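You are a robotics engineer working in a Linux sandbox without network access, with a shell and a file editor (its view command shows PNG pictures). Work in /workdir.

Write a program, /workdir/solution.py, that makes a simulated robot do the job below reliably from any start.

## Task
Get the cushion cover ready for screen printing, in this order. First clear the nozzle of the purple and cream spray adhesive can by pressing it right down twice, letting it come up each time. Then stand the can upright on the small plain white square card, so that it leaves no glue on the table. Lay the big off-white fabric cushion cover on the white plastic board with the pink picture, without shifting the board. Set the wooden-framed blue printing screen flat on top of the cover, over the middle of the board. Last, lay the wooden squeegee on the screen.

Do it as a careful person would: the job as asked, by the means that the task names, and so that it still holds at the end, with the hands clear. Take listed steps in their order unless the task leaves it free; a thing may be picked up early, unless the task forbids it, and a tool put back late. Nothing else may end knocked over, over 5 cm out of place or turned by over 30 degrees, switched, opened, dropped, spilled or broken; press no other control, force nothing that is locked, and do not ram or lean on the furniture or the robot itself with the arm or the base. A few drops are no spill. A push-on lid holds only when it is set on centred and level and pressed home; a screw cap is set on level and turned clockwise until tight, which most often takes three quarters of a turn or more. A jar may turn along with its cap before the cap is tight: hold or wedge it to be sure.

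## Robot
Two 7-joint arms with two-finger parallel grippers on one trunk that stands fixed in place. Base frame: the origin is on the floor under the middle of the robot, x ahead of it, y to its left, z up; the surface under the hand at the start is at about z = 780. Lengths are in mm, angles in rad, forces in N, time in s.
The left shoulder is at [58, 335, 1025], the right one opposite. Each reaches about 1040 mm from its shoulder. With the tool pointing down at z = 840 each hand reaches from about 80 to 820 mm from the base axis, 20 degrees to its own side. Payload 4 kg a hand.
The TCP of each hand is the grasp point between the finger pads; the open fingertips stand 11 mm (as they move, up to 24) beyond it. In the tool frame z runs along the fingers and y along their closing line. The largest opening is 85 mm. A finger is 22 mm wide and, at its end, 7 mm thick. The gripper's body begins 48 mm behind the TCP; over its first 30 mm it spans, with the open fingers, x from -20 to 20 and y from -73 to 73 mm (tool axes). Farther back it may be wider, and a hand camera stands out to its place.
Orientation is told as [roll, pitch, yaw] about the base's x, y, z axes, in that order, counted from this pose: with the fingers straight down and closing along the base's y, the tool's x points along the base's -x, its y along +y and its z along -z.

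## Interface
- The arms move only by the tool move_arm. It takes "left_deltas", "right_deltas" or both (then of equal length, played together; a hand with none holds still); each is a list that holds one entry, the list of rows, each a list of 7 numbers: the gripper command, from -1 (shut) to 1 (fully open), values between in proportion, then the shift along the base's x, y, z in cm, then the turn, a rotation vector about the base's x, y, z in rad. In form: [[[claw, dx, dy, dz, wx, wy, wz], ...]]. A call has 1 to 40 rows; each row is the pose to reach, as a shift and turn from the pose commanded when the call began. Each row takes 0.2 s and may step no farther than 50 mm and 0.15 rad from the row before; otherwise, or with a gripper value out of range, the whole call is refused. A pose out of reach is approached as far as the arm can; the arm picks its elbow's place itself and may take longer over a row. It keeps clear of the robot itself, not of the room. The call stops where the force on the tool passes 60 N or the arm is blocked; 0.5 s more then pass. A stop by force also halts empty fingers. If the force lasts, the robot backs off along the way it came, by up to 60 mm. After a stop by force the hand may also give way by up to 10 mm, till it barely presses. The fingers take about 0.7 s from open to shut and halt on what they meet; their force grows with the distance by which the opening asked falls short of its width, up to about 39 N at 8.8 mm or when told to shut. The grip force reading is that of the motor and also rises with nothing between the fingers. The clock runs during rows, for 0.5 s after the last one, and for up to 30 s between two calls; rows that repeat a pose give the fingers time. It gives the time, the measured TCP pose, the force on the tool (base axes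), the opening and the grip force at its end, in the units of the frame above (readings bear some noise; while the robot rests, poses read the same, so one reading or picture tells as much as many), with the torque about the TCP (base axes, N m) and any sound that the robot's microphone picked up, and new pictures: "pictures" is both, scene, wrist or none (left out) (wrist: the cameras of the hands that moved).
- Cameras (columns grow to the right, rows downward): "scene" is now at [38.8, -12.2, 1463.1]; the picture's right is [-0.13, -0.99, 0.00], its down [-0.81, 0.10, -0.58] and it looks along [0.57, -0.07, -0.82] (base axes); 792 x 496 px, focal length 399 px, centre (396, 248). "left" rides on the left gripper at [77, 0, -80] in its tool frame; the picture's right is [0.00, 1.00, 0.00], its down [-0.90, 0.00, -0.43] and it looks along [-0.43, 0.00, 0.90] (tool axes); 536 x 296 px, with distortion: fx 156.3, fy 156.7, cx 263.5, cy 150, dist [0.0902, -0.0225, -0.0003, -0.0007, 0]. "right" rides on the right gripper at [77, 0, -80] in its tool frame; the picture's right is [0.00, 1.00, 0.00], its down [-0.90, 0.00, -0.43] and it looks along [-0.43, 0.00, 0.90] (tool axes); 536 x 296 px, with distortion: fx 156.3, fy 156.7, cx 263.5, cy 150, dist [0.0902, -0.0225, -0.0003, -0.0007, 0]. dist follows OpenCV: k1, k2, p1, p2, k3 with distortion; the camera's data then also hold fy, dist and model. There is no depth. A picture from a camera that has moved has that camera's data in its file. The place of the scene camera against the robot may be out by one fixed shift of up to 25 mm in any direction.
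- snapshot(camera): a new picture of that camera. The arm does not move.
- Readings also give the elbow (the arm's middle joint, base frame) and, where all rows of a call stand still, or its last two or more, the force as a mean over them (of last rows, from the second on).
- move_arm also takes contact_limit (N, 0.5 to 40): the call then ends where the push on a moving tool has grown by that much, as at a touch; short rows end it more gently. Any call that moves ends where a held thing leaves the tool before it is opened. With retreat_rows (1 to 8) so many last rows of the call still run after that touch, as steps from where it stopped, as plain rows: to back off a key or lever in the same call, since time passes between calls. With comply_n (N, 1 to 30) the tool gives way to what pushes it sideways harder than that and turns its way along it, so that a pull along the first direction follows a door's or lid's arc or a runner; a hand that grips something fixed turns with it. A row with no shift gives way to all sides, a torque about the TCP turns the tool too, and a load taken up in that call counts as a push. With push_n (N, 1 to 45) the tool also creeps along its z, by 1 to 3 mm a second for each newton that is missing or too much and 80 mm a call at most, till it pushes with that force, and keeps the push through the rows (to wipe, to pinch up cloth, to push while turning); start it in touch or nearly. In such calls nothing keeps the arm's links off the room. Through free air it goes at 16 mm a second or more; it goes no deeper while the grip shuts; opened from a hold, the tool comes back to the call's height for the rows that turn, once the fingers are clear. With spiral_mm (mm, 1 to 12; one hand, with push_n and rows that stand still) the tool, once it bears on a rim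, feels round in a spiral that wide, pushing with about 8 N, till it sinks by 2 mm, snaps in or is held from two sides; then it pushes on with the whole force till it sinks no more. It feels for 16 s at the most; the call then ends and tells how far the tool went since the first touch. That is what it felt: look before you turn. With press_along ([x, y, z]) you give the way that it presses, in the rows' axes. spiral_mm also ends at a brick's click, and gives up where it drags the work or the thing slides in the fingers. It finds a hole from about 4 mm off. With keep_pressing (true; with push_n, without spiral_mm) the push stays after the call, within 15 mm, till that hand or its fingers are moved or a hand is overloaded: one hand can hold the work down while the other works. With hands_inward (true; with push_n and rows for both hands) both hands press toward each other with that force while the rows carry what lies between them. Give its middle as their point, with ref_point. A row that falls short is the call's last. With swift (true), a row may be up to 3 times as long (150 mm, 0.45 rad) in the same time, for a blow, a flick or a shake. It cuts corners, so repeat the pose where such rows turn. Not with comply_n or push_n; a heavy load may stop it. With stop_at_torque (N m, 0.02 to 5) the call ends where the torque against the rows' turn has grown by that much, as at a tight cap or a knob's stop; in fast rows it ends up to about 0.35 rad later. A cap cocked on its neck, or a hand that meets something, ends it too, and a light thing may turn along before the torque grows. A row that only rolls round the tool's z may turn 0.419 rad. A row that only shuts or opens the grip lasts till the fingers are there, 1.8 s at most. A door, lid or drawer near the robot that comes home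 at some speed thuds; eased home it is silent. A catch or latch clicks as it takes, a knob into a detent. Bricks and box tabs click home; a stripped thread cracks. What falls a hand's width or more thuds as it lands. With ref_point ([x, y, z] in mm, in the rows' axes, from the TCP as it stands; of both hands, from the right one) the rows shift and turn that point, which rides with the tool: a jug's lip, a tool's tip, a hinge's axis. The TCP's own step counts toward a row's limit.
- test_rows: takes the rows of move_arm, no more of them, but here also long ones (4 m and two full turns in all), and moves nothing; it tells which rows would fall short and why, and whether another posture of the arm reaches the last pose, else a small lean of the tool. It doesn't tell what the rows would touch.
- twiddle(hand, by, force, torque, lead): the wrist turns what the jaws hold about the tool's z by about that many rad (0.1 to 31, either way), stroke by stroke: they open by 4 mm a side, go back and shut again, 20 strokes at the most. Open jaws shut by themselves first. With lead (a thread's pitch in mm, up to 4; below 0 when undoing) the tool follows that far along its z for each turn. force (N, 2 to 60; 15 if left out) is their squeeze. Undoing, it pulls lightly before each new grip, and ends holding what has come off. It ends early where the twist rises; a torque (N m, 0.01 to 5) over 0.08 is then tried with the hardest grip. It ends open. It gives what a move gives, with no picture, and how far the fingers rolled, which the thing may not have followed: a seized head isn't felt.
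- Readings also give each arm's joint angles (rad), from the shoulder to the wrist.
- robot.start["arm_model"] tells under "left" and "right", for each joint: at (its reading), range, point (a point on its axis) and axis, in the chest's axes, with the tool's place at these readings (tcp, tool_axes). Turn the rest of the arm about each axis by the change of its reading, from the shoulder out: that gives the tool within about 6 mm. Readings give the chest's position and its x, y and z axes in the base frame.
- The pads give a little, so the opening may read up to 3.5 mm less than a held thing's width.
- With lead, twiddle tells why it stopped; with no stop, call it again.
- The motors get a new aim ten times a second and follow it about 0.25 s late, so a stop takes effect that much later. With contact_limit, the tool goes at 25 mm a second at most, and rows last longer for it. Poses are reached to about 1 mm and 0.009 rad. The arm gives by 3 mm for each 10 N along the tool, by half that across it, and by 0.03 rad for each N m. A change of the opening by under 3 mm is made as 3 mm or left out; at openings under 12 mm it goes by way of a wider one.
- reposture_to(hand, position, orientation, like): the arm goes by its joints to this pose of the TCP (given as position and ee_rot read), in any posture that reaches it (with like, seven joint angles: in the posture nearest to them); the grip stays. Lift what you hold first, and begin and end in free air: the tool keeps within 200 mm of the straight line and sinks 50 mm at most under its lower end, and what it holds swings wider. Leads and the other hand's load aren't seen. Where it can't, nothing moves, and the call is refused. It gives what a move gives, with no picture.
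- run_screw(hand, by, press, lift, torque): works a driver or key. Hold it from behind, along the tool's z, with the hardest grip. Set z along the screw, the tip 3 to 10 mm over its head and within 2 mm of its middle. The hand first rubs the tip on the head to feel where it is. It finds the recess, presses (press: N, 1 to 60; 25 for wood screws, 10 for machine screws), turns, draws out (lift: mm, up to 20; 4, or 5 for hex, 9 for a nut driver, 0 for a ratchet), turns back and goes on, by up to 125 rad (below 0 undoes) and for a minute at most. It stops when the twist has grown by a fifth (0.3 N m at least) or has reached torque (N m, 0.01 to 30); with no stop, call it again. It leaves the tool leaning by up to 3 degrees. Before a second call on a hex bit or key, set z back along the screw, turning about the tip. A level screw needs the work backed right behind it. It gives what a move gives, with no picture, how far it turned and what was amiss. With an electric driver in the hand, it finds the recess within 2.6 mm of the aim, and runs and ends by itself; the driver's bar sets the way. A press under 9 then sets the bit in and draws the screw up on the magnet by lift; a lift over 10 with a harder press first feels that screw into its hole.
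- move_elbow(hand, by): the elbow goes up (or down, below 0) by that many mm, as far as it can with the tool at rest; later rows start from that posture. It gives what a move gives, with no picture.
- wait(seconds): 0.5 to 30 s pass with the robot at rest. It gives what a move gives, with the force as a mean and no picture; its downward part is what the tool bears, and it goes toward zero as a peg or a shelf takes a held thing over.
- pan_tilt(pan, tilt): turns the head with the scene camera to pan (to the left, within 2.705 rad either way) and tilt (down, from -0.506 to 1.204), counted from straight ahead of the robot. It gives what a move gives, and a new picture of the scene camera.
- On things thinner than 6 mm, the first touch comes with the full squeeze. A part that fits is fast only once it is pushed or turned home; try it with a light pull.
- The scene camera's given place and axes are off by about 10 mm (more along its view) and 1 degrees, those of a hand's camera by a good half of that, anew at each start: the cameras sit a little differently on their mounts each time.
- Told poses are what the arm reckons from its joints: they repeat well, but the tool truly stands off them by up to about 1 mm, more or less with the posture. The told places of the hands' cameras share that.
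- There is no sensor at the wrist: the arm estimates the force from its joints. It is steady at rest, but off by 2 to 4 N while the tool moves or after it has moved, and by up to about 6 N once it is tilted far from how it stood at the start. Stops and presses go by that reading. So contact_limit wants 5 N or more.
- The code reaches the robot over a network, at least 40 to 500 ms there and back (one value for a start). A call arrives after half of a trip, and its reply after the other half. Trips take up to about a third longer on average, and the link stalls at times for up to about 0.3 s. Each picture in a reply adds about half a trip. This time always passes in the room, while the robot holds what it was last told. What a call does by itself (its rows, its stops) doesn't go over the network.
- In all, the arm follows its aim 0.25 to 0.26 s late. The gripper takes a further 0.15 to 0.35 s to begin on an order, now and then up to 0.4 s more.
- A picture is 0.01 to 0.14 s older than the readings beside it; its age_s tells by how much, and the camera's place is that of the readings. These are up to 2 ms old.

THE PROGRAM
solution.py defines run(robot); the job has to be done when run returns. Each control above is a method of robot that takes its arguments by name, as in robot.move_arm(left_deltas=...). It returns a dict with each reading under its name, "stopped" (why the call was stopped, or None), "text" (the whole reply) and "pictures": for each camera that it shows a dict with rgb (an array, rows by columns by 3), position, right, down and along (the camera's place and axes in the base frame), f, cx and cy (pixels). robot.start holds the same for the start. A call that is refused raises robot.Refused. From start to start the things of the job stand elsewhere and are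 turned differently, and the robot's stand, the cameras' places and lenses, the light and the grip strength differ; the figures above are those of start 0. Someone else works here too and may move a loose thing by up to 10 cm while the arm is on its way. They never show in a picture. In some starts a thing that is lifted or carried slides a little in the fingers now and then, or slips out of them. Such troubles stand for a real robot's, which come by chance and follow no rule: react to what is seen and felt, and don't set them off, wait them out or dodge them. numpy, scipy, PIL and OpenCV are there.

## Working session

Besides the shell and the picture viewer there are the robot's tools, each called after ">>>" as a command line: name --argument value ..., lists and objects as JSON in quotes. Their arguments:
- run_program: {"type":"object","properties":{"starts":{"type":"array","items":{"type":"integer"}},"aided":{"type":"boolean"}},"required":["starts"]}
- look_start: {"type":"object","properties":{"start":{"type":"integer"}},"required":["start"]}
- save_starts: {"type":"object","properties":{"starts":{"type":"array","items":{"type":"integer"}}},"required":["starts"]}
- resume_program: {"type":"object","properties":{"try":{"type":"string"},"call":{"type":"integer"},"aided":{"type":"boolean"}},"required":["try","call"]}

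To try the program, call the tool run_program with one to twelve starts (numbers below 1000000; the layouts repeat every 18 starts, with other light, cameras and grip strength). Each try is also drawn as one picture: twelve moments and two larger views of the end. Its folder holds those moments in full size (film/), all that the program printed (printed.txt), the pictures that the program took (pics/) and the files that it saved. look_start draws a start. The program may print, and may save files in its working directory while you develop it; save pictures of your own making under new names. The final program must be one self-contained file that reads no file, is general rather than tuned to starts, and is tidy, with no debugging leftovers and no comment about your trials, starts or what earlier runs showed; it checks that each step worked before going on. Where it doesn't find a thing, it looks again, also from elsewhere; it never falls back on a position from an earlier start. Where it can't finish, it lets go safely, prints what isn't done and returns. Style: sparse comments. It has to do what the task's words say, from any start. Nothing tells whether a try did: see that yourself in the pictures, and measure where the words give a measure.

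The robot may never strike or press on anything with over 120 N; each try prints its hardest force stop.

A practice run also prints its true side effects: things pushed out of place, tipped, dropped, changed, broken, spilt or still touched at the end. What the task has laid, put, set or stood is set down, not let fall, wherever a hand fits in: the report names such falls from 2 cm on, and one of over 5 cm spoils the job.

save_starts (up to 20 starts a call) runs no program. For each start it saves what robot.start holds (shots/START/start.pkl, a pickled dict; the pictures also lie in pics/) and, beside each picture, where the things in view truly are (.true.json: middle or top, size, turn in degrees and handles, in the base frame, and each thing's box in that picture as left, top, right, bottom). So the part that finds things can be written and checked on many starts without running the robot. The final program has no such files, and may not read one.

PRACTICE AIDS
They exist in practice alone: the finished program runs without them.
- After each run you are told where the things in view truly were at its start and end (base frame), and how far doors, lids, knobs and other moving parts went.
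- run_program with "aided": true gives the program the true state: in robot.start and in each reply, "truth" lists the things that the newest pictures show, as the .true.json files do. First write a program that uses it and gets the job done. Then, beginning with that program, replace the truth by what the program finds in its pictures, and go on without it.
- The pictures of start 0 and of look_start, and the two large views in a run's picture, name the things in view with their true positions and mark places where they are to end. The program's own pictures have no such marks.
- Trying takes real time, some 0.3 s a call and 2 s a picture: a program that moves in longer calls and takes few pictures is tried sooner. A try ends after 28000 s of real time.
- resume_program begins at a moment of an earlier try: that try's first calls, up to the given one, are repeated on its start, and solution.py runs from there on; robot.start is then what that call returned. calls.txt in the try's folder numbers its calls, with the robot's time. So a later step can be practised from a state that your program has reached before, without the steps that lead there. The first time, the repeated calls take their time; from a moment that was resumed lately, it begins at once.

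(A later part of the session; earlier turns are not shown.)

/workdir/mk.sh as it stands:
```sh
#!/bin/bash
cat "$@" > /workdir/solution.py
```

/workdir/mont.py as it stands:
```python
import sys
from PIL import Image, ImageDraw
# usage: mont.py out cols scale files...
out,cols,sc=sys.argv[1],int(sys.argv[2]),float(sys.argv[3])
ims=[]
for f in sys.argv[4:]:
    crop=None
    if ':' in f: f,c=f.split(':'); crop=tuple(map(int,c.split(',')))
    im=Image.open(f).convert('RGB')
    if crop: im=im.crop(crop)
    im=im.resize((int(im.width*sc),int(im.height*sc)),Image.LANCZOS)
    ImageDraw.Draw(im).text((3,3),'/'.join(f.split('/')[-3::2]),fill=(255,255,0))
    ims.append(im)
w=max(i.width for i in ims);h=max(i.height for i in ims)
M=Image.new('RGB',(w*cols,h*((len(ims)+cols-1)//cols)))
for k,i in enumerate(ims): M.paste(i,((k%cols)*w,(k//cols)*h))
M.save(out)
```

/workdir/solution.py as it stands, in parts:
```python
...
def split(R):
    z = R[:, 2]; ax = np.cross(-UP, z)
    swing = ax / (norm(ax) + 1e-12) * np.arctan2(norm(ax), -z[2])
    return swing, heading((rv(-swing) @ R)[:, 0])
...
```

>>> run_program --starts '[19,37,55,73,91,109,5,23,41]' --aided true

```text
start 19: the program ran to its end; ended at 55 s after 11 calls; force stops 0; side effects: none; picture: runs/009_start19/film.png
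truly, at the start (base frame, mm): spray nozzle middle [777.0, -10.0, 1009.0], slid to -0.0 (shut 0.0, open 3.0); spray adhesive can middle [777.0, -10.0, 888.0], turned 164.0 degrees; test card middle [970.0, -135.0, 781.0], turned 21.0 degrees; calico cushion cover middle [433.0, -364.0, 781.0], its own corners [[676.0, -603.0, 782.0], [677.0, -133.0, 781.0], [190.0, -133.0, 782.0], [189.0, -600.0, 782.0]], 100% lying open; plastic board middle [395.0, 49.0, 781.0], turned -97.0 degrees; printing screen middle [466.0, 659.0, 791.0], turned 83.0 degrees; squeegee middle [640.0, 344.0, 791.0], turned 90.0 degrees; masking tape roll middle [443.0, -679.0, 803.0], turned 110.0 degrees
truly, at the end (base frame, mm): spray nozzle middle [777.0, -10.0, 1009.0], slid to -0.0 (shut 0.0, open 3.0); spray adhesive can middle [777.0, -10.0, 888.0], turned 164.0 degrees; test card middle [970.0, -135.0, 781.0], turned 21.0 degrees; calico cushion cover middle [395.0, 80.0, 782.0], its own corners [[663.0, -130.0, 781.0], [592.0, 328.0, 793.0], [161.0, 272.0, 751.0], [181.0, -180.0, 781.0]], 99% lying open; printing screen middle [466.0, 659.0, 791.0], turned 83.0 degrees; squeegee middle [664.0, 353.0, 791.0], turned 104.0 degrees; masking tape roll middle [443.0, -679.0, 803.0], turned 110.0 degrees
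truly, parts that move: spray nozzle slides from 0 (shut) to 3 (open) mm: -0 at the start, -0 to -0 on the way, -0 at the end
pinch t33/147 l [ 227.7 -172.5  805.8] F [-3.3, 0.6, 4.1] T [-0.06, -0.17, 0.03] w 3.5 41.3 q [ 1.3  0.8  0.   1.5 -0.   0.8 -2. ]  
pinch t33/147 r [ 638.2 -172.4  806.6] F [-1.5, -0.6, 4.6] T [-0.17, 0.0, 0.1] w 2.7 41.2 q [ 0.3  0.9  0.   1.2 -0.   1.  -1.1]  
plan (55, 70, 5) True (1.05, 3.1) (1.2, 1.0) 10.645368714107079
SHORT right [-14.1   7.2  13. ] [ 0.01 -0.    0.03] []
end t40/366 l [197.  239.9 810.1] F [13.9, 0.7, 3.4] T [0.0, -0.64, -0.24] w 3.5 41.7 q [ 0.1  0.9 -0.1  2.  -0.1  1.3 -0.9]  
end t40/366 r [586.1 247.8 826.6] F [-19.4, -5.7, 22.7] T [-0.18, 0.19, 0.41] w 2.7 41.5 q [ 0.2  1.4 -1.   1.6  0.1 -0.5 -0.8]  
SHORT right [ 13.25  -6.85 -16.2 ] [-0.02  0.01 -0.03] []
[395.0, 80.0, 782.0] 798.0 0.99 real 542

start 37: the program ran to its end; ended at 56 s after 11 calls; force stops 0; side effects: none; picture: runs/009_start37/film.png
truly, at the start (base frame, mm): spray adhesive can middle [777.0, -10.0, 888.0], turned 164.0 degrees; test card middle [970.0, -135.0, 781.0], turned 21.0 degrees; calico cushion cover middle [433.0, -364.0, 781.0], its own corners [[676.0, -603.0, 782.0], [677.0, -133.0, 781.0], [190.0, -133.0, 782.0], [189.0, -600.0, 782.0]], 100% lying open; plastic board middle [395.0, 49.0, 781.0], turned -97.0 degrees; printing screen middle [466.0, 659.0, 791.0], turned 83.0 degrees; squeegee middle [640.0, 344.0, 791.0], turned 90.0 degrees
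truly, at the end (base frame, mm): spray nozzle middle [777.0, -10.0, 1009.0], slid to -0.0 (shut 0.0, open 3.0); spray adhesive can middle [777.0, -10.0, 888.0], turned 164.0 degrees; test card middle [970.0, -135.0, 781.0], turned 21.0 degrees; calico cushion cover middle [538.0, 7.0, 785.0], its own corners [[837.0, -86.0, 802.0], [647.0, 304.0, 806.0], [241.0, 110.0, 782.0], [427.0, -308.0, 787.0]], 93% lying open; plastic board middle [395.0, 49.0, 781.0], turned -97.0 degrees; printing screen middle [466.0, 659.0, 791.0], turned 83.0 degrees; squeegee middle [646.0, 362.0, 791.0], turned 90.0 degrees; masking tape roll middle [443.0, -679.0, 803.0], turned 110.0 degrees
truly, parts that move: spray nozzle slides from 0 (shut) to 3 (open) mm: -0 at the start, -0 to -0 on the way, -0 at the end
pinch t33/145 l [ 239.2 -182.8  806.4] F [-0.4, 1.7, 5.1] T [-0.17, 0.1, -0.04] w 0.0 21.3 q [ 1.2  0.8  0.   1.5 -0.   0.9 -2. ]  
pinch t33/145 r [ 628.6 -181.7  806.6] F [0.9, 1.9, 5.6] T [-0.48, 0.03, -0.02] w 3.1 4.8 q [ 0.3  0.9  0.   1.3 -0.   1.  -1. ]  
plan (70, 55, 5) True (1.2, 3.7) (1.2, 0.5) 4.44919286889872
SHORT left [-3.7 -0.8  6.7] [ 0.06 -0.07 -0.  ] []
end t40/353 l [197.5 229.4 820.1] F [-2.9, -4.7, 35.3] T [1.92, -2.79, 0.02] w 0.0 21.1 q [-0.3  1.  -0.3  2.1 -0.3  1.2 -0.5]  
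end t40/353 r [590.5 231.4 816. ] F [0.9, -0.3, 8.0] T [-0.25, 0.62, 0.29] w 2.9 4.5 q [ 1.2  1.1  0.4  1.6 -0.5 -0.7 -1.4]  
SHORT left [ 3.65  1.85 -9.7 ] [-0.05  0.07 -0.  ] []
[538.0, 7.0, 785.0] 826.0 0.93 real 468

start 55: the program ran to its end; ended at 62 s after 11 calls; force stops 0; side effects: none; picture: runs/009_start55/film.png
truly, at the start (base frame, mm): spray nozzle middle [777.0, -10.0, 1009.0], slid to -0.0 (shut 0.0, open 3.0); spray adhesive can middle [777.0, -10.0, 888.0], turned 164.0 degrees; test card middle [970.0, -135.0, 781.0], turned 21.0 degrees; calico cushion cover middle [433.0, -364.0, 781.0], its own corners [[676.0, -603.0, 782.0], [677.0, -133.0, 781.0], [190.0, -133.0, 782.0], [189.0, -600.0, 782.0]], 100% lying open; plastic board middle [395.0, 49.0, 781.0], turned -97.0 degrees; printing screen middle [466.0, 659.0, 791.0], turned 83.0 degrees; squeegee middle [640.0, 344.0, 791.0], turned 90.0 degrees; masking tape roll middle [443.0, -679.0, 803.0], turned 110.0 degrees
truly, at the end (base frame, mm): spray nozzle middle [777.0, -10.0, 1009.0], slid to -0.0 (shut 0.0, open 3.0); spray adhesive can middle [777.0, -10.0, 888.0], turned 164.0 degrees; test card middle [970.0, -135.0, 781.0], turned 21.0 degrees; calico cushion cover middle [423.0, -187.0, 784.0], its own corners [[662.0, -424.0, 782.0], [653.0, -11.0, 781.0], [204.0, -21.0, 782.0], [175.0, -413.0, 781.0]], 94% lying open; plastic board middle [395.0, 49.0, 781.0], turned -97.0 degrees; printing screen middle [466.0, 659.0, 791.0], turned 83.0 degrees; squeegee middle [640.0, 344.0, 791.0], turned 90.0 degrees; masking tape roll middle [443.0, -679.0, 803.0], turned 110.0 degrees
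truly, parts that move: spray nozzle slides from 0 (shut) to 3 (open) mm: -0 at the start, -0 to -0 on the way, -0 at the end
pinch t34/148 l [ 253.6 -198.7  805.6] F [-1.6, 0.5, 9.4] T [0.3, 0.1, 0.07] w 8.4 31.6 q [ 1.2  0.8  0.   1.4 -0.   0.9 -2. ]  
pinch t34/148 r [ 614.7 -196.   806.8] F [0.2, 1.3, 7.0] T [-0.04, 0.07, 0.0] w 4.7 6.3 q [ 0.2  0.8  0.   1.4  0.   0.9 -1. ]  
plan (90, 70, 5) True (0.75, 2.6) (1.2, 0.0) -78.4899884090095
end t42/398 l [239.4 -38.9 845.1] F [0.2, 0.1, -1.9] T [0.31, -0.02, 0.07] w 6.8 33.3 q [ 0.4  1.6 -2.   1.6  1.3  2.  -3. ] stopped in row 12 (left hand): the arm w 
end t42/398 r [597.6 -37.6 848.4] F [-2.3, 0.9, 0.3] T [-0.13, -0.02, -0.08] w 3.1 43.3 q [ 0.8  0.7  0.3  1.6  0.2  0.4 -1.6] stopped in row 12 (left hand): the arm w 
SHORT left [  0.15  -1.15 -15.6 ] [-0. -0.  0.] ['left hand out of reach, approached as far as the arm can: row 10 (row 10: the arm would meet the other arm; short by 16.0 mm and 0.0 rad)']
[423.0, -187.0, 784.0] 824.0 0.94 real 503

start 73: the program ran to its end; ended at 56 s after 11 calls; force stops 0; side effects: none; picture: runs/009_start73/film.png
truly, at the start (base frame, mm): spray nozzle middle [777.0, -10.0, 1009.0], slid to -0.0 (shut 0.0, open 3.0); spray adhesive can middle [777.0, -10.0, 888.0], turned 164.0 degrees; test card middle [970.0, -135.0, 781.0], turned 21.0 degrees; calico cushion cover middle [433.0, -364.0, 781.0], its own corners [[676.0, -603.0, 782.0], [677.0, -133.0, 781.0], [190.0, -133.0, 782.0], [189.0, -600.0, 782.0]], 100% lying open; plastic board middle [395.0, 49.0, 781.0], turned -97.0 degrees; printing screen middle [466.0, 659.0, 791.0], turned 83.0 degrees; squeegee middle [640.0, 344.0, 791.0], turned 90.0 degrees
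truly, at the end (base frame, mm): spray nozzle middle [777.0, -10.0, 1009.0], slid to -0.0 (shut 0.0, open 3.0); spray adhesive can middle [777.0, -10.0, 888.0], turned 164.0 degrees; test card middle [970.0, -135.0, 781.0], turned 21.0 degrees; calico cushion cover middle [399.0, 83.0, 782.0], its own corners [[658.0, -136.0, 781.0], [598.0, 322.0, 789.0], [161.0, 286.0, 755.0], [177.0, -166.0, 781.0]], 98% lying open; printing screen middle [466.0, 659.0, 791.0], turned 83.0 degrees; squeegee middle [665.0, 354.0, 791.0], turned 104.0 degrees; masking tape roll middle [443.0, -679.0, 803.0], turned 110.0 degrees
truly, parts that move: spray nozzle slides from 0 (shut) to 3 (open) mm: -0 at the start, -0 to -0 on the way, -0 at the end
pinch t32/140 l [ 228.8 -172.6  805.6] F [0.0, 2.5, 9.9] T [-0.09, 0.06, 0.12] w 3.8 35.1 q [ 1.2  0.8  0.   1.5 -0.   0.8 -2. ]  
pinch t32/140 r [ 640.9 -169.9  805.7] F [0.8, 1.0, 9.0] T [0.09, 0.02, 0.11] w 2.4 34.9 q [ 0.3  0.9  0.   1.2  0.   1.  -1.1]  
plan (55, 70, 10) True (1.05, 3.1) (1.2, 1.0) 9.45332090091921
SHORT right [-19.1   5.4  13.1] [ 0.02 -0.01  0.04] []
end t39/350 l [197.6 241.2 809.6] F [16.2, 2.8, 8.4] T [-0.09, -0.17, 0.38] w 3.8 35.2 q [ 0.1  1.  -0.1  2.  -0.1  1.3 -0.9]  
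end t39/350 r [583.8 248.5 825.8] F [-18.4, -4.2, 24.0] T [0.4, -0.05, 0.97] w 2.4 34.4 q [ 0.2  1.4 -1.   1.6  0.1 -0.5 -0.8]  
SHORT right [ 15.45  -6.85 -22.5 ] [-0.02  0.02 -0.03] []
[399.0, 83.0, 782.0] 796.0 0.98 real 482

start 91: the program ran to its end; ended at 56 s after 11 calls; force stops 0; side effects: none; picture: runs/009_start91/film.png
truly, at the start (base frame, mm): spray nozzle middle [777.0, -10.0, 1009.0], slid to -0.0 (shut 0.0, open 3.0); spray adhesive can middle [777.0, -10.0, 888.0], turned 164.0 degrees; test card middle [970.0, -135.0, 781.0], turned 21.0 degrees; calico cushion cover middle [433.0, -364.0, 781.0], its own corners [[676.0, -603.0, 782.0], [677.0, -133.0, 781.0], [191.0, -133.0, 782.0], [189.0, -600.0, 782.0]], 100% lying open; plastic board middle [395.0, 49.0, 781.0], turned -97.0 degrees; printing screen middle [466.0, 659.0, 791.0], turned 83.0 degrees; squeegee middle [640.0, 344.0, 791.0], turned 90.0 degrees
truly, at the end (base frame, mm): spray nozzle middle [777.0, -10.0, 1009.0], slid to -0.0 (shut 0.0, open 3.0); spray adhesive can middle [777.0, -10.0, 888.0], turned 164.0 degrees; test card middle [970.0, -135.0, 781.0], turned 21.0 degrees; calico cushion cover middle [427.0, 99.0, 783.0], its own corners [[672.0, -135.0, 781.0], [650.0, 319.0, 809.0], [192.0, 325.0, 789.0], [186.0, -138.0, 782.0]], 100% lying open; plastic board middle [395.0, 49.0, 781.0], turned -97.0 degrees; printing screen middle [466.0, 659.0, 791.0], turned 83.0 degrees; squeegee middle [641.0, 355.0, 791.0], turned 90.0 degrees; masking tape roll middle [444.0, -679.0, 803.0], turned 110.0 degrees
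truly, parts that move: spray nozzle slides from 0 (shut) to 3 (open) mm: -0 at the start, -0 to -0 on the way, -0 at the end
pinch t32/119 l [ 218.6 -161.6  805.2] F [-1.4, 0.4, 4.9] T [0.11, 0.0, -0.12] w 1.6 38.8 q [ 1.3  0.8 -0.   1.6  0.   0.8 -2. ]  
pinch t32/119 r [ 650.3 -160.1  805.4] F [-1.4, 3.0, 5.4] T [-0.17, -0.1, 0.04] w 2.8 11.7 q [ 0.3  0.9  0.   1.2 -0.   1.  -1.1]  
plan (40, 55, 5) True (1.05, 2.1) (1.2, 1.0) 18.013367720381893
SHORT right [-0.5  1.1 14. ] [ 0.01 -0.01  0.  ] []
end t38/329 l [182.3 253.1 810.8] F [6.4, -0.5, 4.3] T [-0.32, -0.17, -0.21] w 1.6 38.9 q [ 0.9  0.9  0.1  2.   0.1  1.2 -1.7]  
end t38/329 r [611.8 254.  826.4] F [-9.3, -0.9, 18.2] T [0.02, -0.47, -0.39] w 2.8 10.8 q [ 0.2  1.4 -1.   1.5  0.1 -0.5 -0.8]  
SHORT right [ -1.35  -3.15 -17.6 ] [-0.02  0.01 -0.01] []
[427.0, 99.0, 783.0] 822.0 1.0 real 489

start 109: the program ran to its end; ended at 60 s after 11 calls; force stops 0; side effects: none; picture: runs/009_start109/film.png
truly, at the start (base frame, mm): spray adhesive can middle [777.0, -10.0, 888.0], turned 164.0 degrees; test card middle [970.0, -135.0, 781.0], turned 21.0 degrees; calico cushion cover middle [433.0, -364.0, 781.0], its own corners [[676.0, -603.0, 782.0], [677.0, -133.0, 781.0], [191.0, -133.0, 782.0], [189.0, -600.0, 782.0]], 100% lying open; plastic board middle [395.0, 49.0, 781.0], turned -97.0 degrees; printing screen middle [466.0, 659.0, 791.0], turned 83.0 degrees; squeegee middle [640.0, 344.0, 791.0], turned 90.0 degrees
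truly, at the end (base frame, mm): spray nozzle middle [777.0, -10.0, 1009.0], slid to -0.0 (shut 0.0, open 3.0); spray adhesive can middle [777.0, -10.0, 888.0], turned 164.0 degrees; test card middle [970.0, -135.0, 781.0], turned 21.0 degrees; calico cushion cover middle [420.0, 83.0, 783.0], its own corners [[657.0, -158.0, 782.0], [640.0, 301.0, 800.0], [200.0, 314.0, 781.0], [170.0, -146.0, 782.0]], 99% lying open; printing screen middle [466.0, 659.0, 791.0], turned 83.0 degrees; squeegee middle [640.0, 344.0, 791.0], turned 90.0 degrees; masking tape roll middle [444.0, -679.0, 803.0], turned 110.0 degrees
truly, parts that move: spray nozzle slides from 0 (shut) to 3 (open) mm: -0 at the start, -0 to -0 on the way, -0 at the end
pinch t32/152 l [ 241.7 -184.7  806.8] F [1.0, -0.7, 7.4] T [0.26, -0.38, -0.09] w 4.0 13.9 q [ 1.2  0.8  0.   1.5  0.   0.9 -2. ]  
pinch t32/152 r [ 627.8 -183.6  806. ] F [-0.7, -1.2, 9.0] T [-0.15, 0.46, 0.0] w 4.4 6.9 q [ 0.3  0.9  0.   1.3 -0.   1.  -1. ]  
plan (70, 85, 5) True (1.2, 1.0) (1.2, 0.5) 3.3715354740930508
end t38/364 l [205.5 226.4 846.6] F [1.4, 2.0, -1.1] T [0.09, -0.28, -0.29] w 3.6 22.8 q [ 1.6  0.9  0.1  2.2  0.5  1.2 -2.8] stopped in row 23 (left hand): the arm w 
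end t38/364 r [587.8 228.3 847.6] F [-3.0, -0.4, 1.5] T [-0.14, 0.09, -0.05] w 4.0 5.3 q [ 1.2  1.   0.4  1.7 -0.5 -0.6 -1.4] stopped in row 23 (left hand): the arm w 
[420.0, 83.0, 783.0] 824.0 0.99 real 460

start 5: the program ran to its end; ended at 47 s after 11 calls; force stops 0; side effects: none; picture: runs/009_start5/film.png
truly, at the start (base frame, mm): spray nozzle middle [874.0, 157.0, 1009.0], slid to -0.0 (shut 0.0, open 3.0); spray adhesive can middle [874.0, 157.0, 888.0], turned 114.0 degrees; test card middle [987.0, -42.0, 781.0], turned -118.0 degrees; calico cushion cover middle [483.0, -414.0, 781.0], its own corners [[726.0, -653.0, 782.0], [727.0, -183.0, 781.0], [241.0, -183.0, 782.0], [239.0, -650.0, 782.0]], 100% lying open; plastic board middle [488.0, -16.0, 781.0], turned -94.0 degrees; printing screen middle [400.0, 568.0, 791.0], turned -23.0 degrees; squeegee middle [690.0, 294.0, 791.0], turned 90.0 degrees
truly, at the end (base frame, mm): spray nozzle middle [874.0, 157.0, 1009.0], slid to -0.0 (shut 0.0, open 3.0); spray adhesive can middle [874.0, 157.0, 888.0], turned 114.0 degrees; test card middle [987.0, -42.0, 781.0], turned -118.0 degrees; calico cushion cover middle [481.0, -14.0, 783.0], its own corners [[725.0, -252.0, 782.0], [717.0, 208.0, 781.0], [257.0, 206.0, 781.0], [237.0, -249.0, 783.0]], 100% lying open; printing screen middle [400.0, 568.0, 791.0], turned -23.0 degrees; squeegee middle [697.0, 317.0, 791.0], turned 97.0 degrees
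truly, parts that move: spray nozzle slides from 0 (shut) to 3 (open) mm: -0 at the start, -0 to -0 on the way, -0 at the end
pinch t28/153 l [ 682.7 -214.8  808. ] F [1.9, 3.2, 5.1] T [-0.06, 0.15, -0.12] w 3.2 4.8 q [ 0.7  1.2 -0.   0.7 -0.   0.8  0.1]  
pinch t28/153 r [ 280.8 -221.9  806.3] F [1.8, -1.2, 9.0] T [0.07, 0.33, 0.07] w 4.8 8.0 q [ 0.3  0.4 -0.2  2.5  0.3  0.3  0. ]  
plan (55, 70, 5) False (0.3, 4.2) (0.0, 0.0) 31.029855989595262
end t35/347 l [685.8 184.3 809.5] F [0.0, -0.4, 3.1] T [0.34, -0.11, -0.17] w 2.9 4.0 q [ 0.   1.1 -0.2  0.8 -0.1  1.4  0.7]  
end t35/347 r [284.8 175.8 810.5] F [-0.7, 0.7, 0.6] T [-0.16, 0.15, 0.07] w 4.8 7.9 q [ 1.   0.8 -0.3  1.4  0.2  0.9 -0.5]  
[481.0, -14.0, 783.0] 800.0 1.0 real 422

start 23: the program ran to its end; ended at 43 s after 11 calls; force stops 0; side effects: none; picture: runs/009_start23/film.png
truly, at the start (base frame, mm): spray nozzle middle [874.0, 157.0, 1009.0], slid to -0.0 (shut 0.0, open 3.0); spray adhesive can middle [874.0, 157.0, 888.0], turned 114.0 degrees; test card middle [987.0, -42.0, 781.0], turned -118.0 degrees; calico cushion cover middle [483.0, -414.0, 781.0], its own corners [[726.0, -653.0, 782.0], [727.0, -183.0, 781.0], [241.0, -183.0, 782.0], [239.0, -650.0, 782.0]], 100% lying open; plastic board middle [488.0, -16.0, 781.0], turned -94.0 degrees; printing screen middle [400.0, 568.0, 791.0], turned -23.0 degrees; squeegee middle [690.0, 294.0, 791.0], turned 90.0 degrees
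truly, at the end (base frame, mm): spray adhesive can middle [874.0, 157.0, 888.0], turned 114.0 degrees; test card middle [987.0, -42.0, 781.0], turned -118.0 degrees; calico cushion cover middle [490.0, -18.0, 783.0], its own corners [[738.0, -249.0, 781.0], [688.0, 205.0, 781.0], [276.0, 201.0, 781.0], [251.0, -257.0, 782.0]], 100% lying open; printing screen middle [400.0, 568.0, 791.0], turned -23.0 degrees; squeegee middle [694.0, 307.0, 791.0], turned 94.0 degrees
truly, parts that move: spray nozzle slides from 0 (shut) to 3 (open) mm: -0 at the start, -0 to -0 on the way, -0 at the end
pinch t25/132 l [ 671.5 -225.4  810.5] F [-0.8, 0.6, 5.9] T [0.2, 0.19, 0.16] w 2.8 33.8 q [ 0.7  1.2 -0.   0.7  0.   0.8  0.1]  
pinch t25/132 r [ 291.  -232.1  806.6] F [-0.5, 1.2, 4.1] T [0.04, 0.18, -0.06] w 2.5 6.7 q [ 0.3  0.4 -0.1  2.5  0.2  0.3  0.2]  
plan (70, 55, 5) False (0.3, 4.2) (0.0, 0.0) 34.227981550993206
end t32/382 l [675.  173.3 813.7] F [-2.5, 0.1, 1.3] T [-0.13, -0.52, 0.2] w 2.8 34.0 q [ 0.   1.1 -0.2  0.8 -0.1  1.3  0.7]  
end t32/382 r [295.6 165.3 811.2] F [-0.2, 2.1, -0.4] T [-0.23, 0.17, 0.04] w 2.5 6.3 q [ 1.   0.8 -0.2  1.4  0.2  0.9 -0.5]  
[490.0, -18.0, 783.0] 805.0 1.0 real 480

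start 41: the program ran to its end; ended at 48 s after 11 calls; force stops 0; side effects: none; picture: runs/009_start41/film.png
truly, at the start (base frame, mm): spray nozzle middle [874.0, 157.0, 1009.0], slid to -0.0 (shut 0.0, open 3.0); spray adhesive can middle [874.0, 157.0, 888.0], turned 114.0 degrees; test card middle [987.0, -42.0, 781.0], turned -118.0 degrees; calico cushion cover middle [483.0, -414.0, 781.0], its own corners [[726.0, -653.0, 782.0], [727.0, -183.0, 781.0], [241.0, -183.0, 782.0], [239.0, -650.0, 782.0]], 100% lying open; plastic board middle [488.0, -16.0, 781.0], turned -94.0 degrees; printing screen middle [400.0, 568.0, 791.0], turned -23.0 degrees; squeegee middle [690.0, 294.0, 791.0], turned 90.0 degrees
truly, at the end (base frame, mm): spray nozzle middle [874.0, 157.0, 1009.0], slid to -0.0 (shut 0.0, open 3.0); spray adhesive can middle [874.0, 157.0, 888.0], turned 114.0 degrees; test card middle [987.0, -42.0, 781.0], turned -118.0 degrees; calico cushion cover middle [480.0, -9.0, 783.0], its own corners [[723.0, -246.0, 781.0], [691.0, 179.0, 781.0], [256.0, 207.0, 781.0], [236.0, -244.0, 782.0]], 100% lying open; printing screen middle [400.0, 568.0, 791.0], turned -23.0 degrees; squeegee middle [694.0, 308.0, 791.0], turned 94.0 degrees
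truly, parts that move: spray nozzle slides from 0 (shut) to 3 (open) mm: -0 at the start, -0 to -0 on the way, -0 at the end
pinch t29/145 l [ 670.4 -227.7  808.2] F [0.5, -0.5, 10.3] T [0.14, 0.56, -0.19] w 3.6 17.6 q [ 0.7  1.2 -0.1  0.7  0.   0.8  0.1]  
pinch t29/145 r [ 293.2 -231.6  805.4] F [1.2, -3.1, 12.8] T [0.31, 0.05, 0.04] w 4.0 30.8 q [ 0.3  0.4 -0.1  2.4  0.2  0.3  0.2]  
plan (70, 85, 8) False (0.3, 4.2) (0.0, 0.0) 32.60688033302003
end t36/348 l [675.7 173.2 807.8] F [0.7, -0.6, 4.9] T [0.31, 0.07, -0.17] w 3.2 42.0 q [ 0.   1.1 -0.2  0.8 -0.1  1.3  0.6]  
end t36/348 r [295.8 166.  807.5] F [1.7, 0.8, 0.2] T [-0.07, 0.38, 0.13] w 3.6 41.7 q [ 1.   0.8 -0.2  1.4  0.2  0.9 -0.5]  
[480.0, -9.0, 783.0] 802.0 1.0 real 407
```

```bash
cd /workdir; f(){ ls runs/009_start$1/pics/*scene.png | tail -1; }; g(){ ls runs/009_start$1/pics/*$2.png | sed -n 2p; }; c=:200,150,700,496; python3 mont.py view/a.png 3 0.9 $(f 5)$c $(f 23)$c $(f 41)$c $(f 19)$c $(f 91)$c $(f 109)$c $(g 91 left) $(g 19 right) $(g 109 left)
```

```text
(no output)
```

View /workdir/view/a.png

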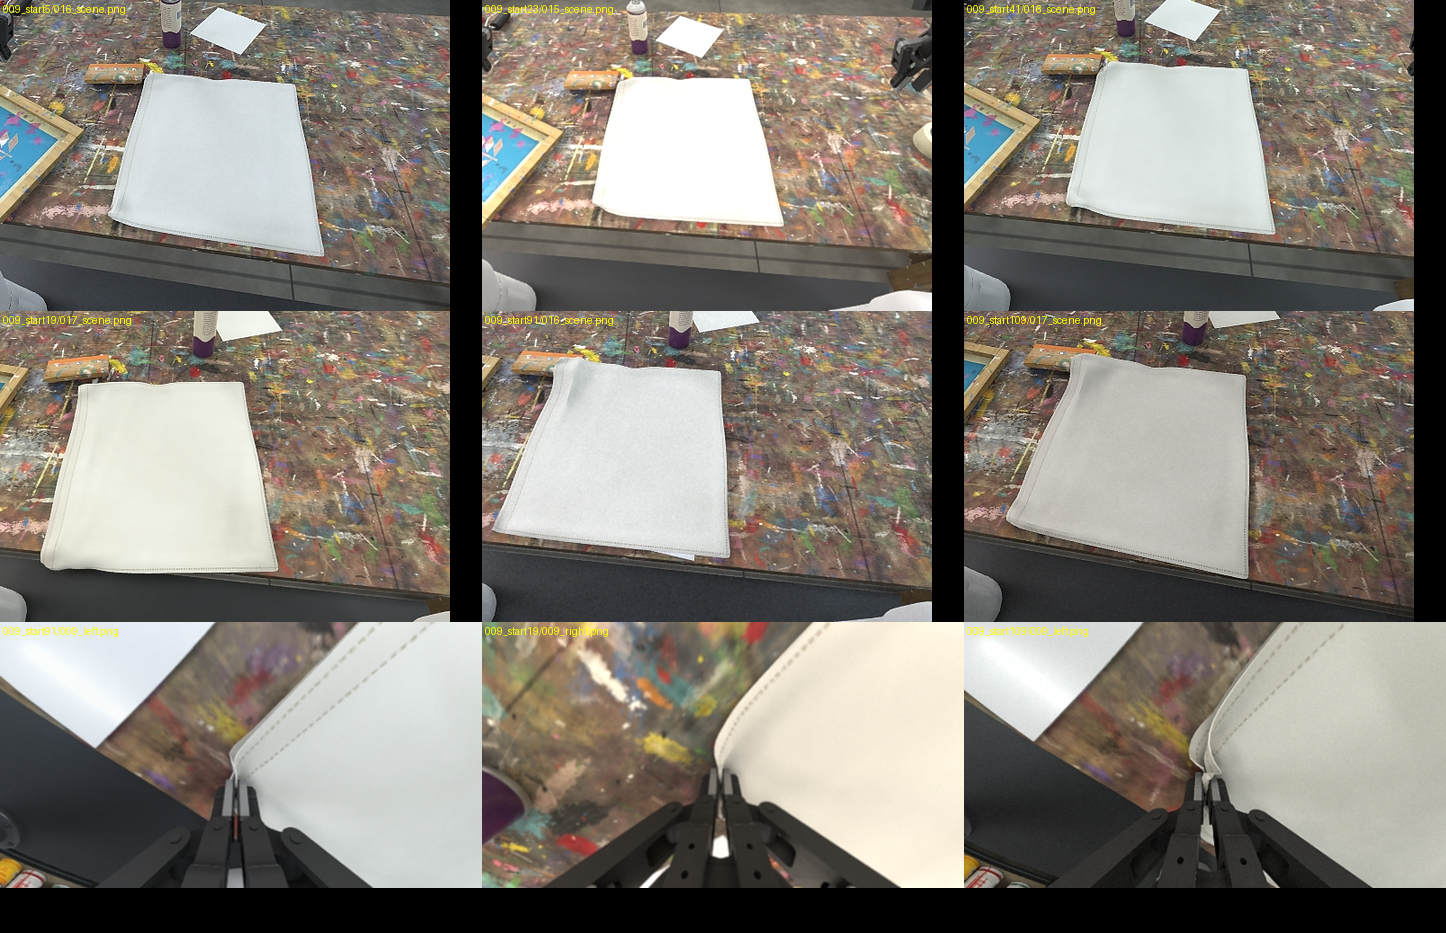

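```bash
mkdir -p /workdir/src; cd /workdir; cat > src/a_head.py <<'E'
"""Get a cushion cover ready for screen printing. Lengths in mm, angles in rad, base frame."""
import itertools

import cv2
import numpy as np
from scipy import ndimage
from scipy.optimize import least_squares
from scipy.spatial.transform import Rotation

HANDS = ("left", "right")
OTHER = {"left": "right", "right": "left"}
SIDE = {"left": 1, "right": -1}
UP = np.array([0.0, 0.0, 1.0])
TABLE = 780.0
OPEN = 85.0

CAN_RADIUS, NOZZLE_TOP = 32.5, TABLE + 236
BAR = 30.0
SIZE = {"card": (210, 210), "board": (408, 287), "cover": (487, 470), "screen": (380, 300), "squeegee": (180, 92)}


class Stuck(Exception):
    """A step cannot be carried out."""


# ---------------------------------------------------------------- geometry

def norm(v):
    return float(np.linalg.norm(v))


def unit(v):
    return np.asarray(v, float) / norm(v)


def way(angle):
    return np.array([np.cos(angle), np.sin(angle), 0.0])


def heading(v):
    return float(np.arctan2(v[1], v[0]))


def wrap(angle, period=2 * np.pi):
    return (angle + period / 2) % period - period / 2


def at(p, z=0.0):
    return np.array([p[0], p[1], z], float)


def cross(a, b):
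    return np.array([a[1] * b[2] - a[2] * b[1], a[2] * b[0] - a[0] * b[2], a[0] * b[1] - a[1] * b[0]])


def rotation(vector):
    return cv2.Rodrigues(np.asarray(vector, float))[0]


def turn_between(a, b):
    return Rotation.from_matrix(b @ a.T).as_rotvec()


def rz(a):
    c, s = np.cos(a), np.sin(a)
    return np.array([[c, -s, 0], [s, c, 0], [0, 0, 1]])


def ry(a):
    c, s = np.cos(a), np.sin(a)
    return np.array([[c, 0, s], [0, 1, 0], [-s, 0, c]])


def tool(twist, lean=0.0, toward=None):
    """Tool axes: fingers down with the camera toward `twist`, then leaned to point `toward`."""
    axis = cross(way(twist if toward is None else toward), UP)
    return rotation(lean * axis) @ rz(twist) @ np.diag([1.0, -1.0, -1.0])


def swing_twist(R):
    axis = cross(-UP, R[:, 2])
    swing = axis / (norm(axis) + 1e-12) * np.arctan2(norm(axis), -R[2, 2])
    return swing, heading((rotation(-swing) @ R)[:, 0])


def tip_length(jaw):
    """How far the fingertips stand beyond the TCP at this opening."""
    return 24 - 57.15 * (0.995 - np.sqrt(1 - (jaw / 114.3 - 0.103) ** 2))

E
cat > src/b_arm.py <<'E'

# ---------------------------------------------------------------- arm model

SHOULDER = {hand: np.array([60.0, 332.0 * SIDE[hand], 1025.0]) for hand in HANDS}
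UPPER_ARM, FOREARM, WRIST = 420.8, 314.4, 309.5
JOINT_LIMIT = np.array([3.0, 2.15, 3.0, 2.47, 3.0, 2.0, 3.0])
JOINT_SIGN = {"left": np.array([-1, 1, 1, 1, 1, 1, 1]), "right": np.array([1, 1, -1, 1, -1, 1, -1])}
FLANGE = np.diag([-1.0, -1.0, 1.0])
BASE_POSE = np.diag([-1.0, 1.0, -1.0])
HAND_BALLS = np.array([[0, 0, -309, 50], [0, 0, -255, 47], [0, 0, -200, 47], [0, 0, -150, 47], [0, 0, -105, 40],
                       [58, 25, -170, 25], [58, -25, -170, 25], [80, 0, -92, 30],
                       [0, 42, -68, 26], [0, -42, -68, 26]], float)
MAST = np.array([[-50, 0, z, 70] for z in range(900, 1400, 100)] + [[0, 0, 1470, 100]], float)


def ball_line(a, b, count, radius):
    return np.column_stack([a + np.outer(np.arange(count) / (count - 1), b - a), np.full(count, radius)])


def forward(hand, q):
    """Elbow, TCP and tool axes at the joint angles q."""
    a = np.asarray(q) * JOINT_SIGN[hand]
    R = rz(a[0]) @ ry(a[1]) @ rz(a[2])
    elbow = SHOULDER[hand] + UPPER_ARM * R[:, 2]
    R = R @ ry(a[3])
    wrist = elbow + FOREARM * R[:, 2]
    R = R @ rz(a[4]) @ ry(a[5]) @ rz(a[6]) @ FLANGE
    return elbow, wrist + WRIST * R[:, 2], R


def zyz(M, sign):
    return [np.arctan2(sign * M[1, 2], sign * M[0, 2]), sign * np.arccos(np.clip(M[2, 2], -1, 1)),
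            np.arctan2(sign * M[2, 1], -sign * M[2, 0])]


def inverse(hand, p, R, swivel=0.0):
    """Joint angles with the elbow up, swung outward by `swivel`; None where the pose is out of reach."""
    d = p - WRIST * R[:, 2] - SHOULDER[hand]
    r = norm(d)
    if not 250 < r < 726:
        return None
    u = d / r
    up = unit(UP - u[2] * u)
    out = np.cos(swivel) * up + np.sin(swivel) * SIDE[hand] * cross(up, u)
    along = (UPPER_ARM ** 2 - FOREARM ** 2 + r * r) / (2 * r)
    upper = (along * u + np.sqrt(UPPER_ARM ** 2 - along ** 2) * out) / UPPER_ARM
    fore = (d - UPPER_ARM * upper) / FOREARM
    hinge = unit(cross(upper, fore))
    W = np.array([cross(hinge, fore), hinge, fore]) @ R @ FLANGE
    a = np.array(zyz(np.array([cross(hinge, upper), hinge, upper]).T, 1) + [np.arccos(upper @ fore)]
                 + zyz(W, 1 if W[0, 2] > 0 else -1))
    return a * JOINT_SIGN[hand] if (np.abs(a) < JOINT_LIMIT).all() else None


def arm_balls(hand, elbow, p, R, jaw):
    """Spheres (x, y, z, r) round the upper arm, forearm, hand and, last, the four of the fingers."""
    fingers = [[0, s * (jaw / 2 + y), z, r] for y, z, r in ((14, -28, 18), (4, 6, 12)) for s in (-1, 1)]
    own = np.vstack([HAND_BALLS, fingers])
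    return np.vstack([ball_line(SHOULDER[hand], elbow, 8, 55)[1:], ball_line(elbow, p - WRIST * R[:, 2], 7, 48)[1:-1],
                      np.column_stack([own[:, :3] @ R.T + p, own[:, 3]])])


def body(hand, q, jaw=OPEN):
    return arm_balls(hand, *forward(hand, q), jaw)


def column(hand):
    return ball_line(SHOULDER[hand] - 260 * UP, SHOULDER[hand], 6, 50)


def gap(a, b):
    if not len(a) or not len(b):
        return np.inf
    return float((np.linalg.norm(a[:, None, :3] - b[None, :, :3], axis=2) - a[:, None, 3] - b[None, :, 3]).min())


def own_gap(hand, balls):
    """Clearance of an arm from the robot's fixed parts."""
    return min(gap(balls, np.vstack([MAST, column(OTHER[hand])])), gap(balls[10:], column(hand)))


def headroom(balls):
    """Clearance of an arm, but for its fingers, from the table."""
    return float((balls[:-4, 2] - balls[:-4, 3]).min() - TABLE)


def strain(q):
    """A cost that grows near a stretched or folded elbow and near the wrist's limits."""
    return (4 * max(0.0, 0.6 - q[3]) + 4 * max(0.0, q[3] - 2.2) + 3 * max(0.0, abs(q[5]) - 1.7)
            + 1.5 * max(0.0, abs(q[6]) - 2.0) + 0.1 * abs(q[6]))


def blend(hand, a, b, s):
    """The pose a fraction s of the way from a to b, twisting the way that the wrist allows."""
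    (swing_a, twist_a), (swing_b, twist_b) = swing_twist(a[1]), swing_twist(b[1])
    out_a, out_b = (heading(p - WRIST * R[:, 2] - SHOULDER[hand]) for p, R in (a[:2], b[:2]))
    twist_a, twist_b = out_a + wrap(twist_a - out_a), out_b + wrap(twist_b - out_b)
    if abs(wrap(twist_b - twist_a)) < 1.0:
        twist_b = twist_a + wrap(twist_b - twist_a)
    return a[0] + s * (b[0] - a[0]), rotation(swing_a + s * (swing_b - swing_a)) @ tool(twist_a + s * (twist_b - twist_a))

E
cat > src/c_motion.py <<'E'

# ---------------------------------------------------------------- motion

class Arms:
    """Moves the arms. A goal is (position, axes, opening); None or a missing entry keeps what is."""

    def __init__(self, robot):
        self.robot = robot
        self.now = robot.start
        self.aim = {hand: self.pose(hand) for hand in HANDS}
        self.jaw = {hand: OPEN if self.width(hand) > 80 else 0.0 for hand in HANDS}
        self.obstacles = np.zeros((0, 4))

    def pose(self, hand):
        R = Rotation.from_euler("xyz", self.now[hand + "_ee_rot"]).as_matrix() @ BASE_POSE
        return np.array(self.now[hand + "_position"], float), R

    def joints(self, hand):
        return np.array(self.now[hand + "_joint angles"], float)

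    def width(self, hand):
        return self.now[hand + "_width"]

    def force(self, hand):
        return np.array(self.now.get(hand + "_mean force") or self.now[hand + "_contact_force"], float)

    def balls(self, hand):
        return arm_balls(hand, np.array(self.now[hand + "_elbow"], float), *self.pose(hand), self.width(hand))

    def path(self, goals, step=45.0, turn=0.14, hold=0):
        """Rows (position, axes, opening) through each hand's list of goals, the hands in step."""
        goals = {hand: g if isinstance(g, list) else [g] for hand, g in goals.items()}
        rows = {hand: [] for hand in goals}
        here = {hand: (*self.aim[hand], self.jaw[hand]) for hand in goals}
        for k in range(max(map(len, goals.values()))):
            there, count = {}, 1
            for hand, g in goals.items():
                given = tuple(g[min(k, len(g) - 1)]) + (None, None)
                there[hand] = tuple(old if new is None else new for old, new in zip(here[hand], given))
                axes = [blend(hand, here[hand], there[hand], s)[1] for s in np.linspace(0, 1, 5)]
                angle = 4 * max(norm(turn_between(a, b)) for a, b in zip(axes, axes[1:]))
                count = max(count, int(np.ceil(max(norm(there[hand][0] - here[hand][0]) / step, angle / turn))))
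            for hand in goals:
                rows[hand] += [(*blend(hand, here[hand], there[hand], i / count), there[hand][2])
                               for i in range(1, count + 1)]
            here = there
        return {hand: r + r[-1:] * hold for hand, r in rows.items()}

    def deltas(self, rows):
        def row(hand, p, R, jaw):
            p0, R0 = self.aim[hand]
            return [float(x) for x in (2 * jaw / OPEN - 1, *(p - p0) / 10, *turn_between(R0, R))]
        return {hand + "_deltas": [[row(hand, *r) for r in rs]] for hand, rs in rows.items()}

    def reachable(self, rows):
        every = len(next(iter(rows.values()))) // 40 + 1
        reply = self.robot.test_rows(**self.deltas({hand: r[::-every][::-1] for hand, r in rows.items()}))
        return "fall short" not in reply["text"]

    def play(self, rows, **options):
        """Runs the rows; False if they were stopped or fell short."""
        for first in range(0, len(next(iter(rows.values()))), 40):
            part = {hand: r[first:first + 40] for hand, r in rows.items()}
            self.now = self.robot.move_arm(**self.deltas(part), **options)
            done = not self.now["stopped"] and "out of reach" not in self.now["text"]
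            for hand, r in part.items():
                self.jaw[hand] = r[-1][2]
                loaded = done and "push_n" not in options and norm(self.pose(hand)[0] - r[-1][0]) > 4
                self.aim[hand] = r[-1][:2] if loaded else self.pose(hand)
            if not done:
                return False
        return True

    def move(self, goals, step=45.0, turn=0.14, hold=0, **options):
        return self.play(self.path(goals, step, turn, hold), **options)

    def must(self, goals, **options):
        if not self.move(goals, **options):
            raise Stuck("the arm could not follow its path")

    def grip(self, hand, jaw):
        self.move({hand: (None, None, jaw)}, hold=2)

    def shift(self, hand, by, **options):
        return self.move({hand: (self.aim[hand][0] + by,)}, **options)

    def clearance(self, hand, q, others=True):
        balls = body(hand, q, self.jaw[hand])
        return min(own_gap(hand, balls), gap(balls, self.obstacles), headroom(balls) - 25,
                   (balls[-4:, 2] - balls[-4:, 3]).min() - TABLE - 20,
                   gap(balls, self.balls(OTHER[hand])) if others else np.inf)

    def posture(self, hand, p, R):
        options = [(swivel, inverse(hand, p, R, swivel)) for swivel in (0, 0.3, -0.3, 0.6, 0.9)]
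        options = [(abs(swivel) + strain(q) + max(0, 40 - self.clearance(hand, q)) / 15, k, q)
                   for k, (swivel, q) in enumerate(options) if q is not None]
        return min(options)[2] if options else None

    def swing_to(self, hand, q):
        _, p, R = forward(hand, q)
        self.swing(hand, p, R, q)

    def swing(self, hand, p, R, q):
        angles = Rotation.from_matrix(R @ BASE_POSE).as_euler("xyz")
        self.now = self.robot.reposture_to(hand=hand, position=p.tolist(), orientation=angles.tolist(), like=q.tolist())
        self.aim[hand] = self.pose(hand)
        if self.now["stopped"]:
            raise Stuck("the arm met something on its way")

    def routes(self, hand, goal):
        """Lists of postures that lead to the goal posture, the clear and short ones first."""
        def raised(q):
            _, p, R = forward(hand, q)
            found = (inverse(hand, at(p, max(p[2] + 40, z)) - back * unit(at(p - SHOULDER[hand])), R)
                     for z in (NOZZLE_TOP + 90, TABLE + 200) for back in (0, 60, 120))
            return [v for v in found if v is not None][:1]

        def rating(route):
            qs = [start] + route
            ends = min(self.clearance(hand, start), self.clearance(hand, goal))
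            least = min(self.clearance(hand, a + s * (b - a)) for a, b in zip(qs, qs[1:]) for s in np.linspace(0, 1, 14))
            return max(0.0, min(45.0, ends - 3) - least) + 0.1 * len(route)

        start, rest = self.joints(hand), [inverse(hand, *rest_pose(hand))]
        vias = ([], raised(goal), raised(start), raised(start) + raised(goal), rest,
                raised(start) + rest + raised(goal))
        return sorted((via + [goal] for via in vias), key=rating)

    def travel(self, hand, p, R):
        """Takes an empty hand through free air to a pose, in a posture with the elbow up."""
        goal = self.posture(hand, p, R)
        if goal is None:
            raise Stuck("a pose is out of reach")
        if np.abs(goal - self.joints(hand)).max() < 0.25 and self.move({hand: (p, R)}):
            return
        for attempt in range(4):
            try:
                for q in self.routes(hand, goal)[attempt][:-1]:
                    self.swing_to(hand, q)
                return self.swing(hand, p, R, goal)
            except self.robot.Refused:
                continue
        self.must({hand: [(at(self.aim[hand][0], max(self.aim[hand][0][2], p[2])),), (p, R)]})

    def rest(self, *hands):
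        for hand in hands or HANDS:
            p, R = rest_pose(hand)
            if norm(self.pose(hand)[0] - p) > 10 or norm(turn_between(self.pose(hand)[1], R)) > 0.1:
                self.travel(hand, p, R)
            if self.jaw[hand] != OPEN:
                self.grip(hand, OPEN)


def rest_pose(hand):
    """High and to the side, with the hand's camera overlooking the table."""
    return np.array([520.0, 450.0 * SIDE[hand], 1150.0]), tool(-0.25 * SIDE[hand], 0.65)

E
cat > dev/e6.py <<'E'
import pickle, time
np.set_printoptions(precision=1, suppress=True, linewidth=200)
def run(robot):
    A = Arms(robot); log = []; T = {}
    def keep(tag, d):
        log.append((tag, {k: v for k, v in A.now.items() if k not in ('pictures', 'text')}, {k: dict(v, rgb=cv2.imencode('.png', v['rgb'])[1]) for k, v in d['pictures'].items()}, d['truth']))
        T.update({t['name'].split()[-1]: t for t in d['truth']})
    def look(tag, cams=('scene', 'left', 'right')):
        for c in cams: keep(tag, robot.snapshot(camera=c))
    def say(tag, h, *x):
        print(tag, h[0], A.pose(h)[0], 'F', A.force(h), 'w', A.width(h), (A.now['stopped'] or '')[:30], A.now.get('heard', ''), *x)
    def br(n): t = T[n]; return (t['centre'], t['yaw'], t['tilt'])
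    try:
        keep('start', robot.start)
        A.now = robot.pan_tilt(pan=0, tilt=0.9)
        for h in sorted(HANDS, key=lambda h: -abs(A.pose(h)[0][1])):
            A.travel(h, np.array([520., 330 * SIDE[h], 1100]), tool(-1.3 * SIDE[h], 0.2))
        look('mid', HANDS)
        A.rest(); look('rest')
        can, card = at(T['can']['centre']), at(T['card']['centre'])
        A.obstacles = ball_line(at(can, 800), at(can, 990), 6, 35)
        def pose(h, p, z, back=0, lean=np.pi / 2):
            a = heading(p - SHOULDER[h]); return at(p, z) - back * way(a), tool(a, lean)
        def cost(h):
            qs = [inverse(h, *x) for x in (pose(h, can, 940, 110, 1.35), pose(h, can, 1030), pose(h, card - 20 * unit(at(card - SHOULDER[h])), 920, 0, 1.35))]
            return sum(10 if q is None else strain(q) for q in qs)
        h = min(HANDS, key=cost)
        A.travel(h, *pose(h, can, 940, 110, 1.35)); look('standoff'); say('standoff', h, br('can'))
        can = at(T['can']['centre'])
        A.move({h: [(*pose(h, can, 1075, 110), 0), pose(h, can, 1075, 6), pose(h, can, 1040, 6)]}, hold=2); look('over'); say('over', h, br('can'))
        for k in range(2):
            A.move({h: pose(h, can, 998, 6)}, step=4, contact_limit=17); say('press', h)
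            A.move({h: pose(h, can, 1042, 6)}, hold=2); say('up', h)
        A.move({h: [pose(h, can, 1075, 6), (*pose(h, can, 1075, 110), OPEN), pose(h, can, 940, 110, 1.35)]}); look('again', [h])
        can = at(T['can']['centre'])
        A.move({h: pose(h, can, 920, 0, 1.35)}, step=25, hold=2); say('at', h)
        A.grip(h, 0); look('held', [h]); say('held', h, br('can'))
        A.move({h: pose(h, can, 965, 0, 1.35)}, step=15, hold=3); look('lifted', [h]); say('lifted', h, br('can'))
        card = at(T['card']['centre']) - 10 * unit(at(card - SHOULDER[h]))
        A.move({h: pose(h, card, 965, 0, 1.35)}, step=25, hold=3); look('carried'); say('carried', h, br('can'), br('card'))
        A.move({h: pose(h, card, 914, 0, 1.35)}, step=5, contact_limit=8); say('down', h)
        A.grip(h, OPEN); A.move({h: pose(h, card, 960, 110, 1.35)}, step=25); look('placed', [h])
        A.obstacles = ball_line(at(card, 800), at(card, 990), 6, 35)
        A.rest(); look('rest2'); print(br('can'), br('card'))
        h = 'left' if T['screen']['centre'][1] > 0 else 'right'
        for name, z in (('squeegee', 808), ('screen', 809)):
            def grasp():
                c, y = at(T[name]['centre']), np.radians(T[name]['yaw'])
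                opts = [(c + way(y + np.pi / 2) * 10, y)] if name == 'squeegee' else [(c + way(y + k * np.pi / 2) * (135, 175)[k % 2], y + (k + 1) * np.pi / 2) for k in range(4)]
                opts = [(p, tool(t + f)) for p, t in opts for f in (0, np.pi)]
                return min(opts, key=lambda o: sum(10 if q is None else strain(q) for q in [inverse(h, at(o[0], zz), o[1]) for zz in (809, 930)]))
            p, R = grasp()
            A.travel(h, at(p, 930), R); look('hover_' + name); p, R = grasp()
            A.move({h: (at(p, z), R)}, step=25, hold=1); A.grip(h, 0); say(name, h, br(name))
            A.move({h: (at(p, z + 50), R)}, step=15, hold=3); look('lift_' + name, [h]); say('lift', h, br(name))
            side = np.array([0, 120. * SIDE[h], 0])
            A.move({h: [(at(p, z + 50) - side, R), (at(p, z + 50) + side / 2, R), (at(p, z + 50), R)]}, step=25, hold=3); look('carry_' + name); say('carry', h, br(name))
            A.move({h: (at(p, z), R)}, step=10); A.grip(h, OPEN); A.move({h: (at(p, 930), R)})
        A.rest()
        if h == 'left': A.travel('right', np.array([600., -100, 1100]), tool(0.3, -0.9)); look('back', ['right'])
    finally:
        pickle.dump(log, open('log.pkl', 'wb'))
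E
./mk.sh src/a_head.py src/b_arm.py src/c_motion.py dev/e6.py; python3 -c "
exec(open('solution.py').read())
for h in HANDS: print(inverse(h,*rest_pose(h)), inverse(h,np.array([520., 330 * SIDE[h], 1100]), tool(-1.3 * SIDE[h], 0.2)), inverse(h,np.array([600., -100, 1100]), tool(0.3, -0.9)))
"
```

```text
[-0.5  0.   0.   1.7 -0.5  1.   1. ] [-0.1  0.3  0.   1.3 -0.2  1.5  1.4] None
[-0.5  0.   0.   1.7 -0.5  1.   1. ] [-0.1  0.3 -0.   1.3 -0.2  1.5  1.4] None
```

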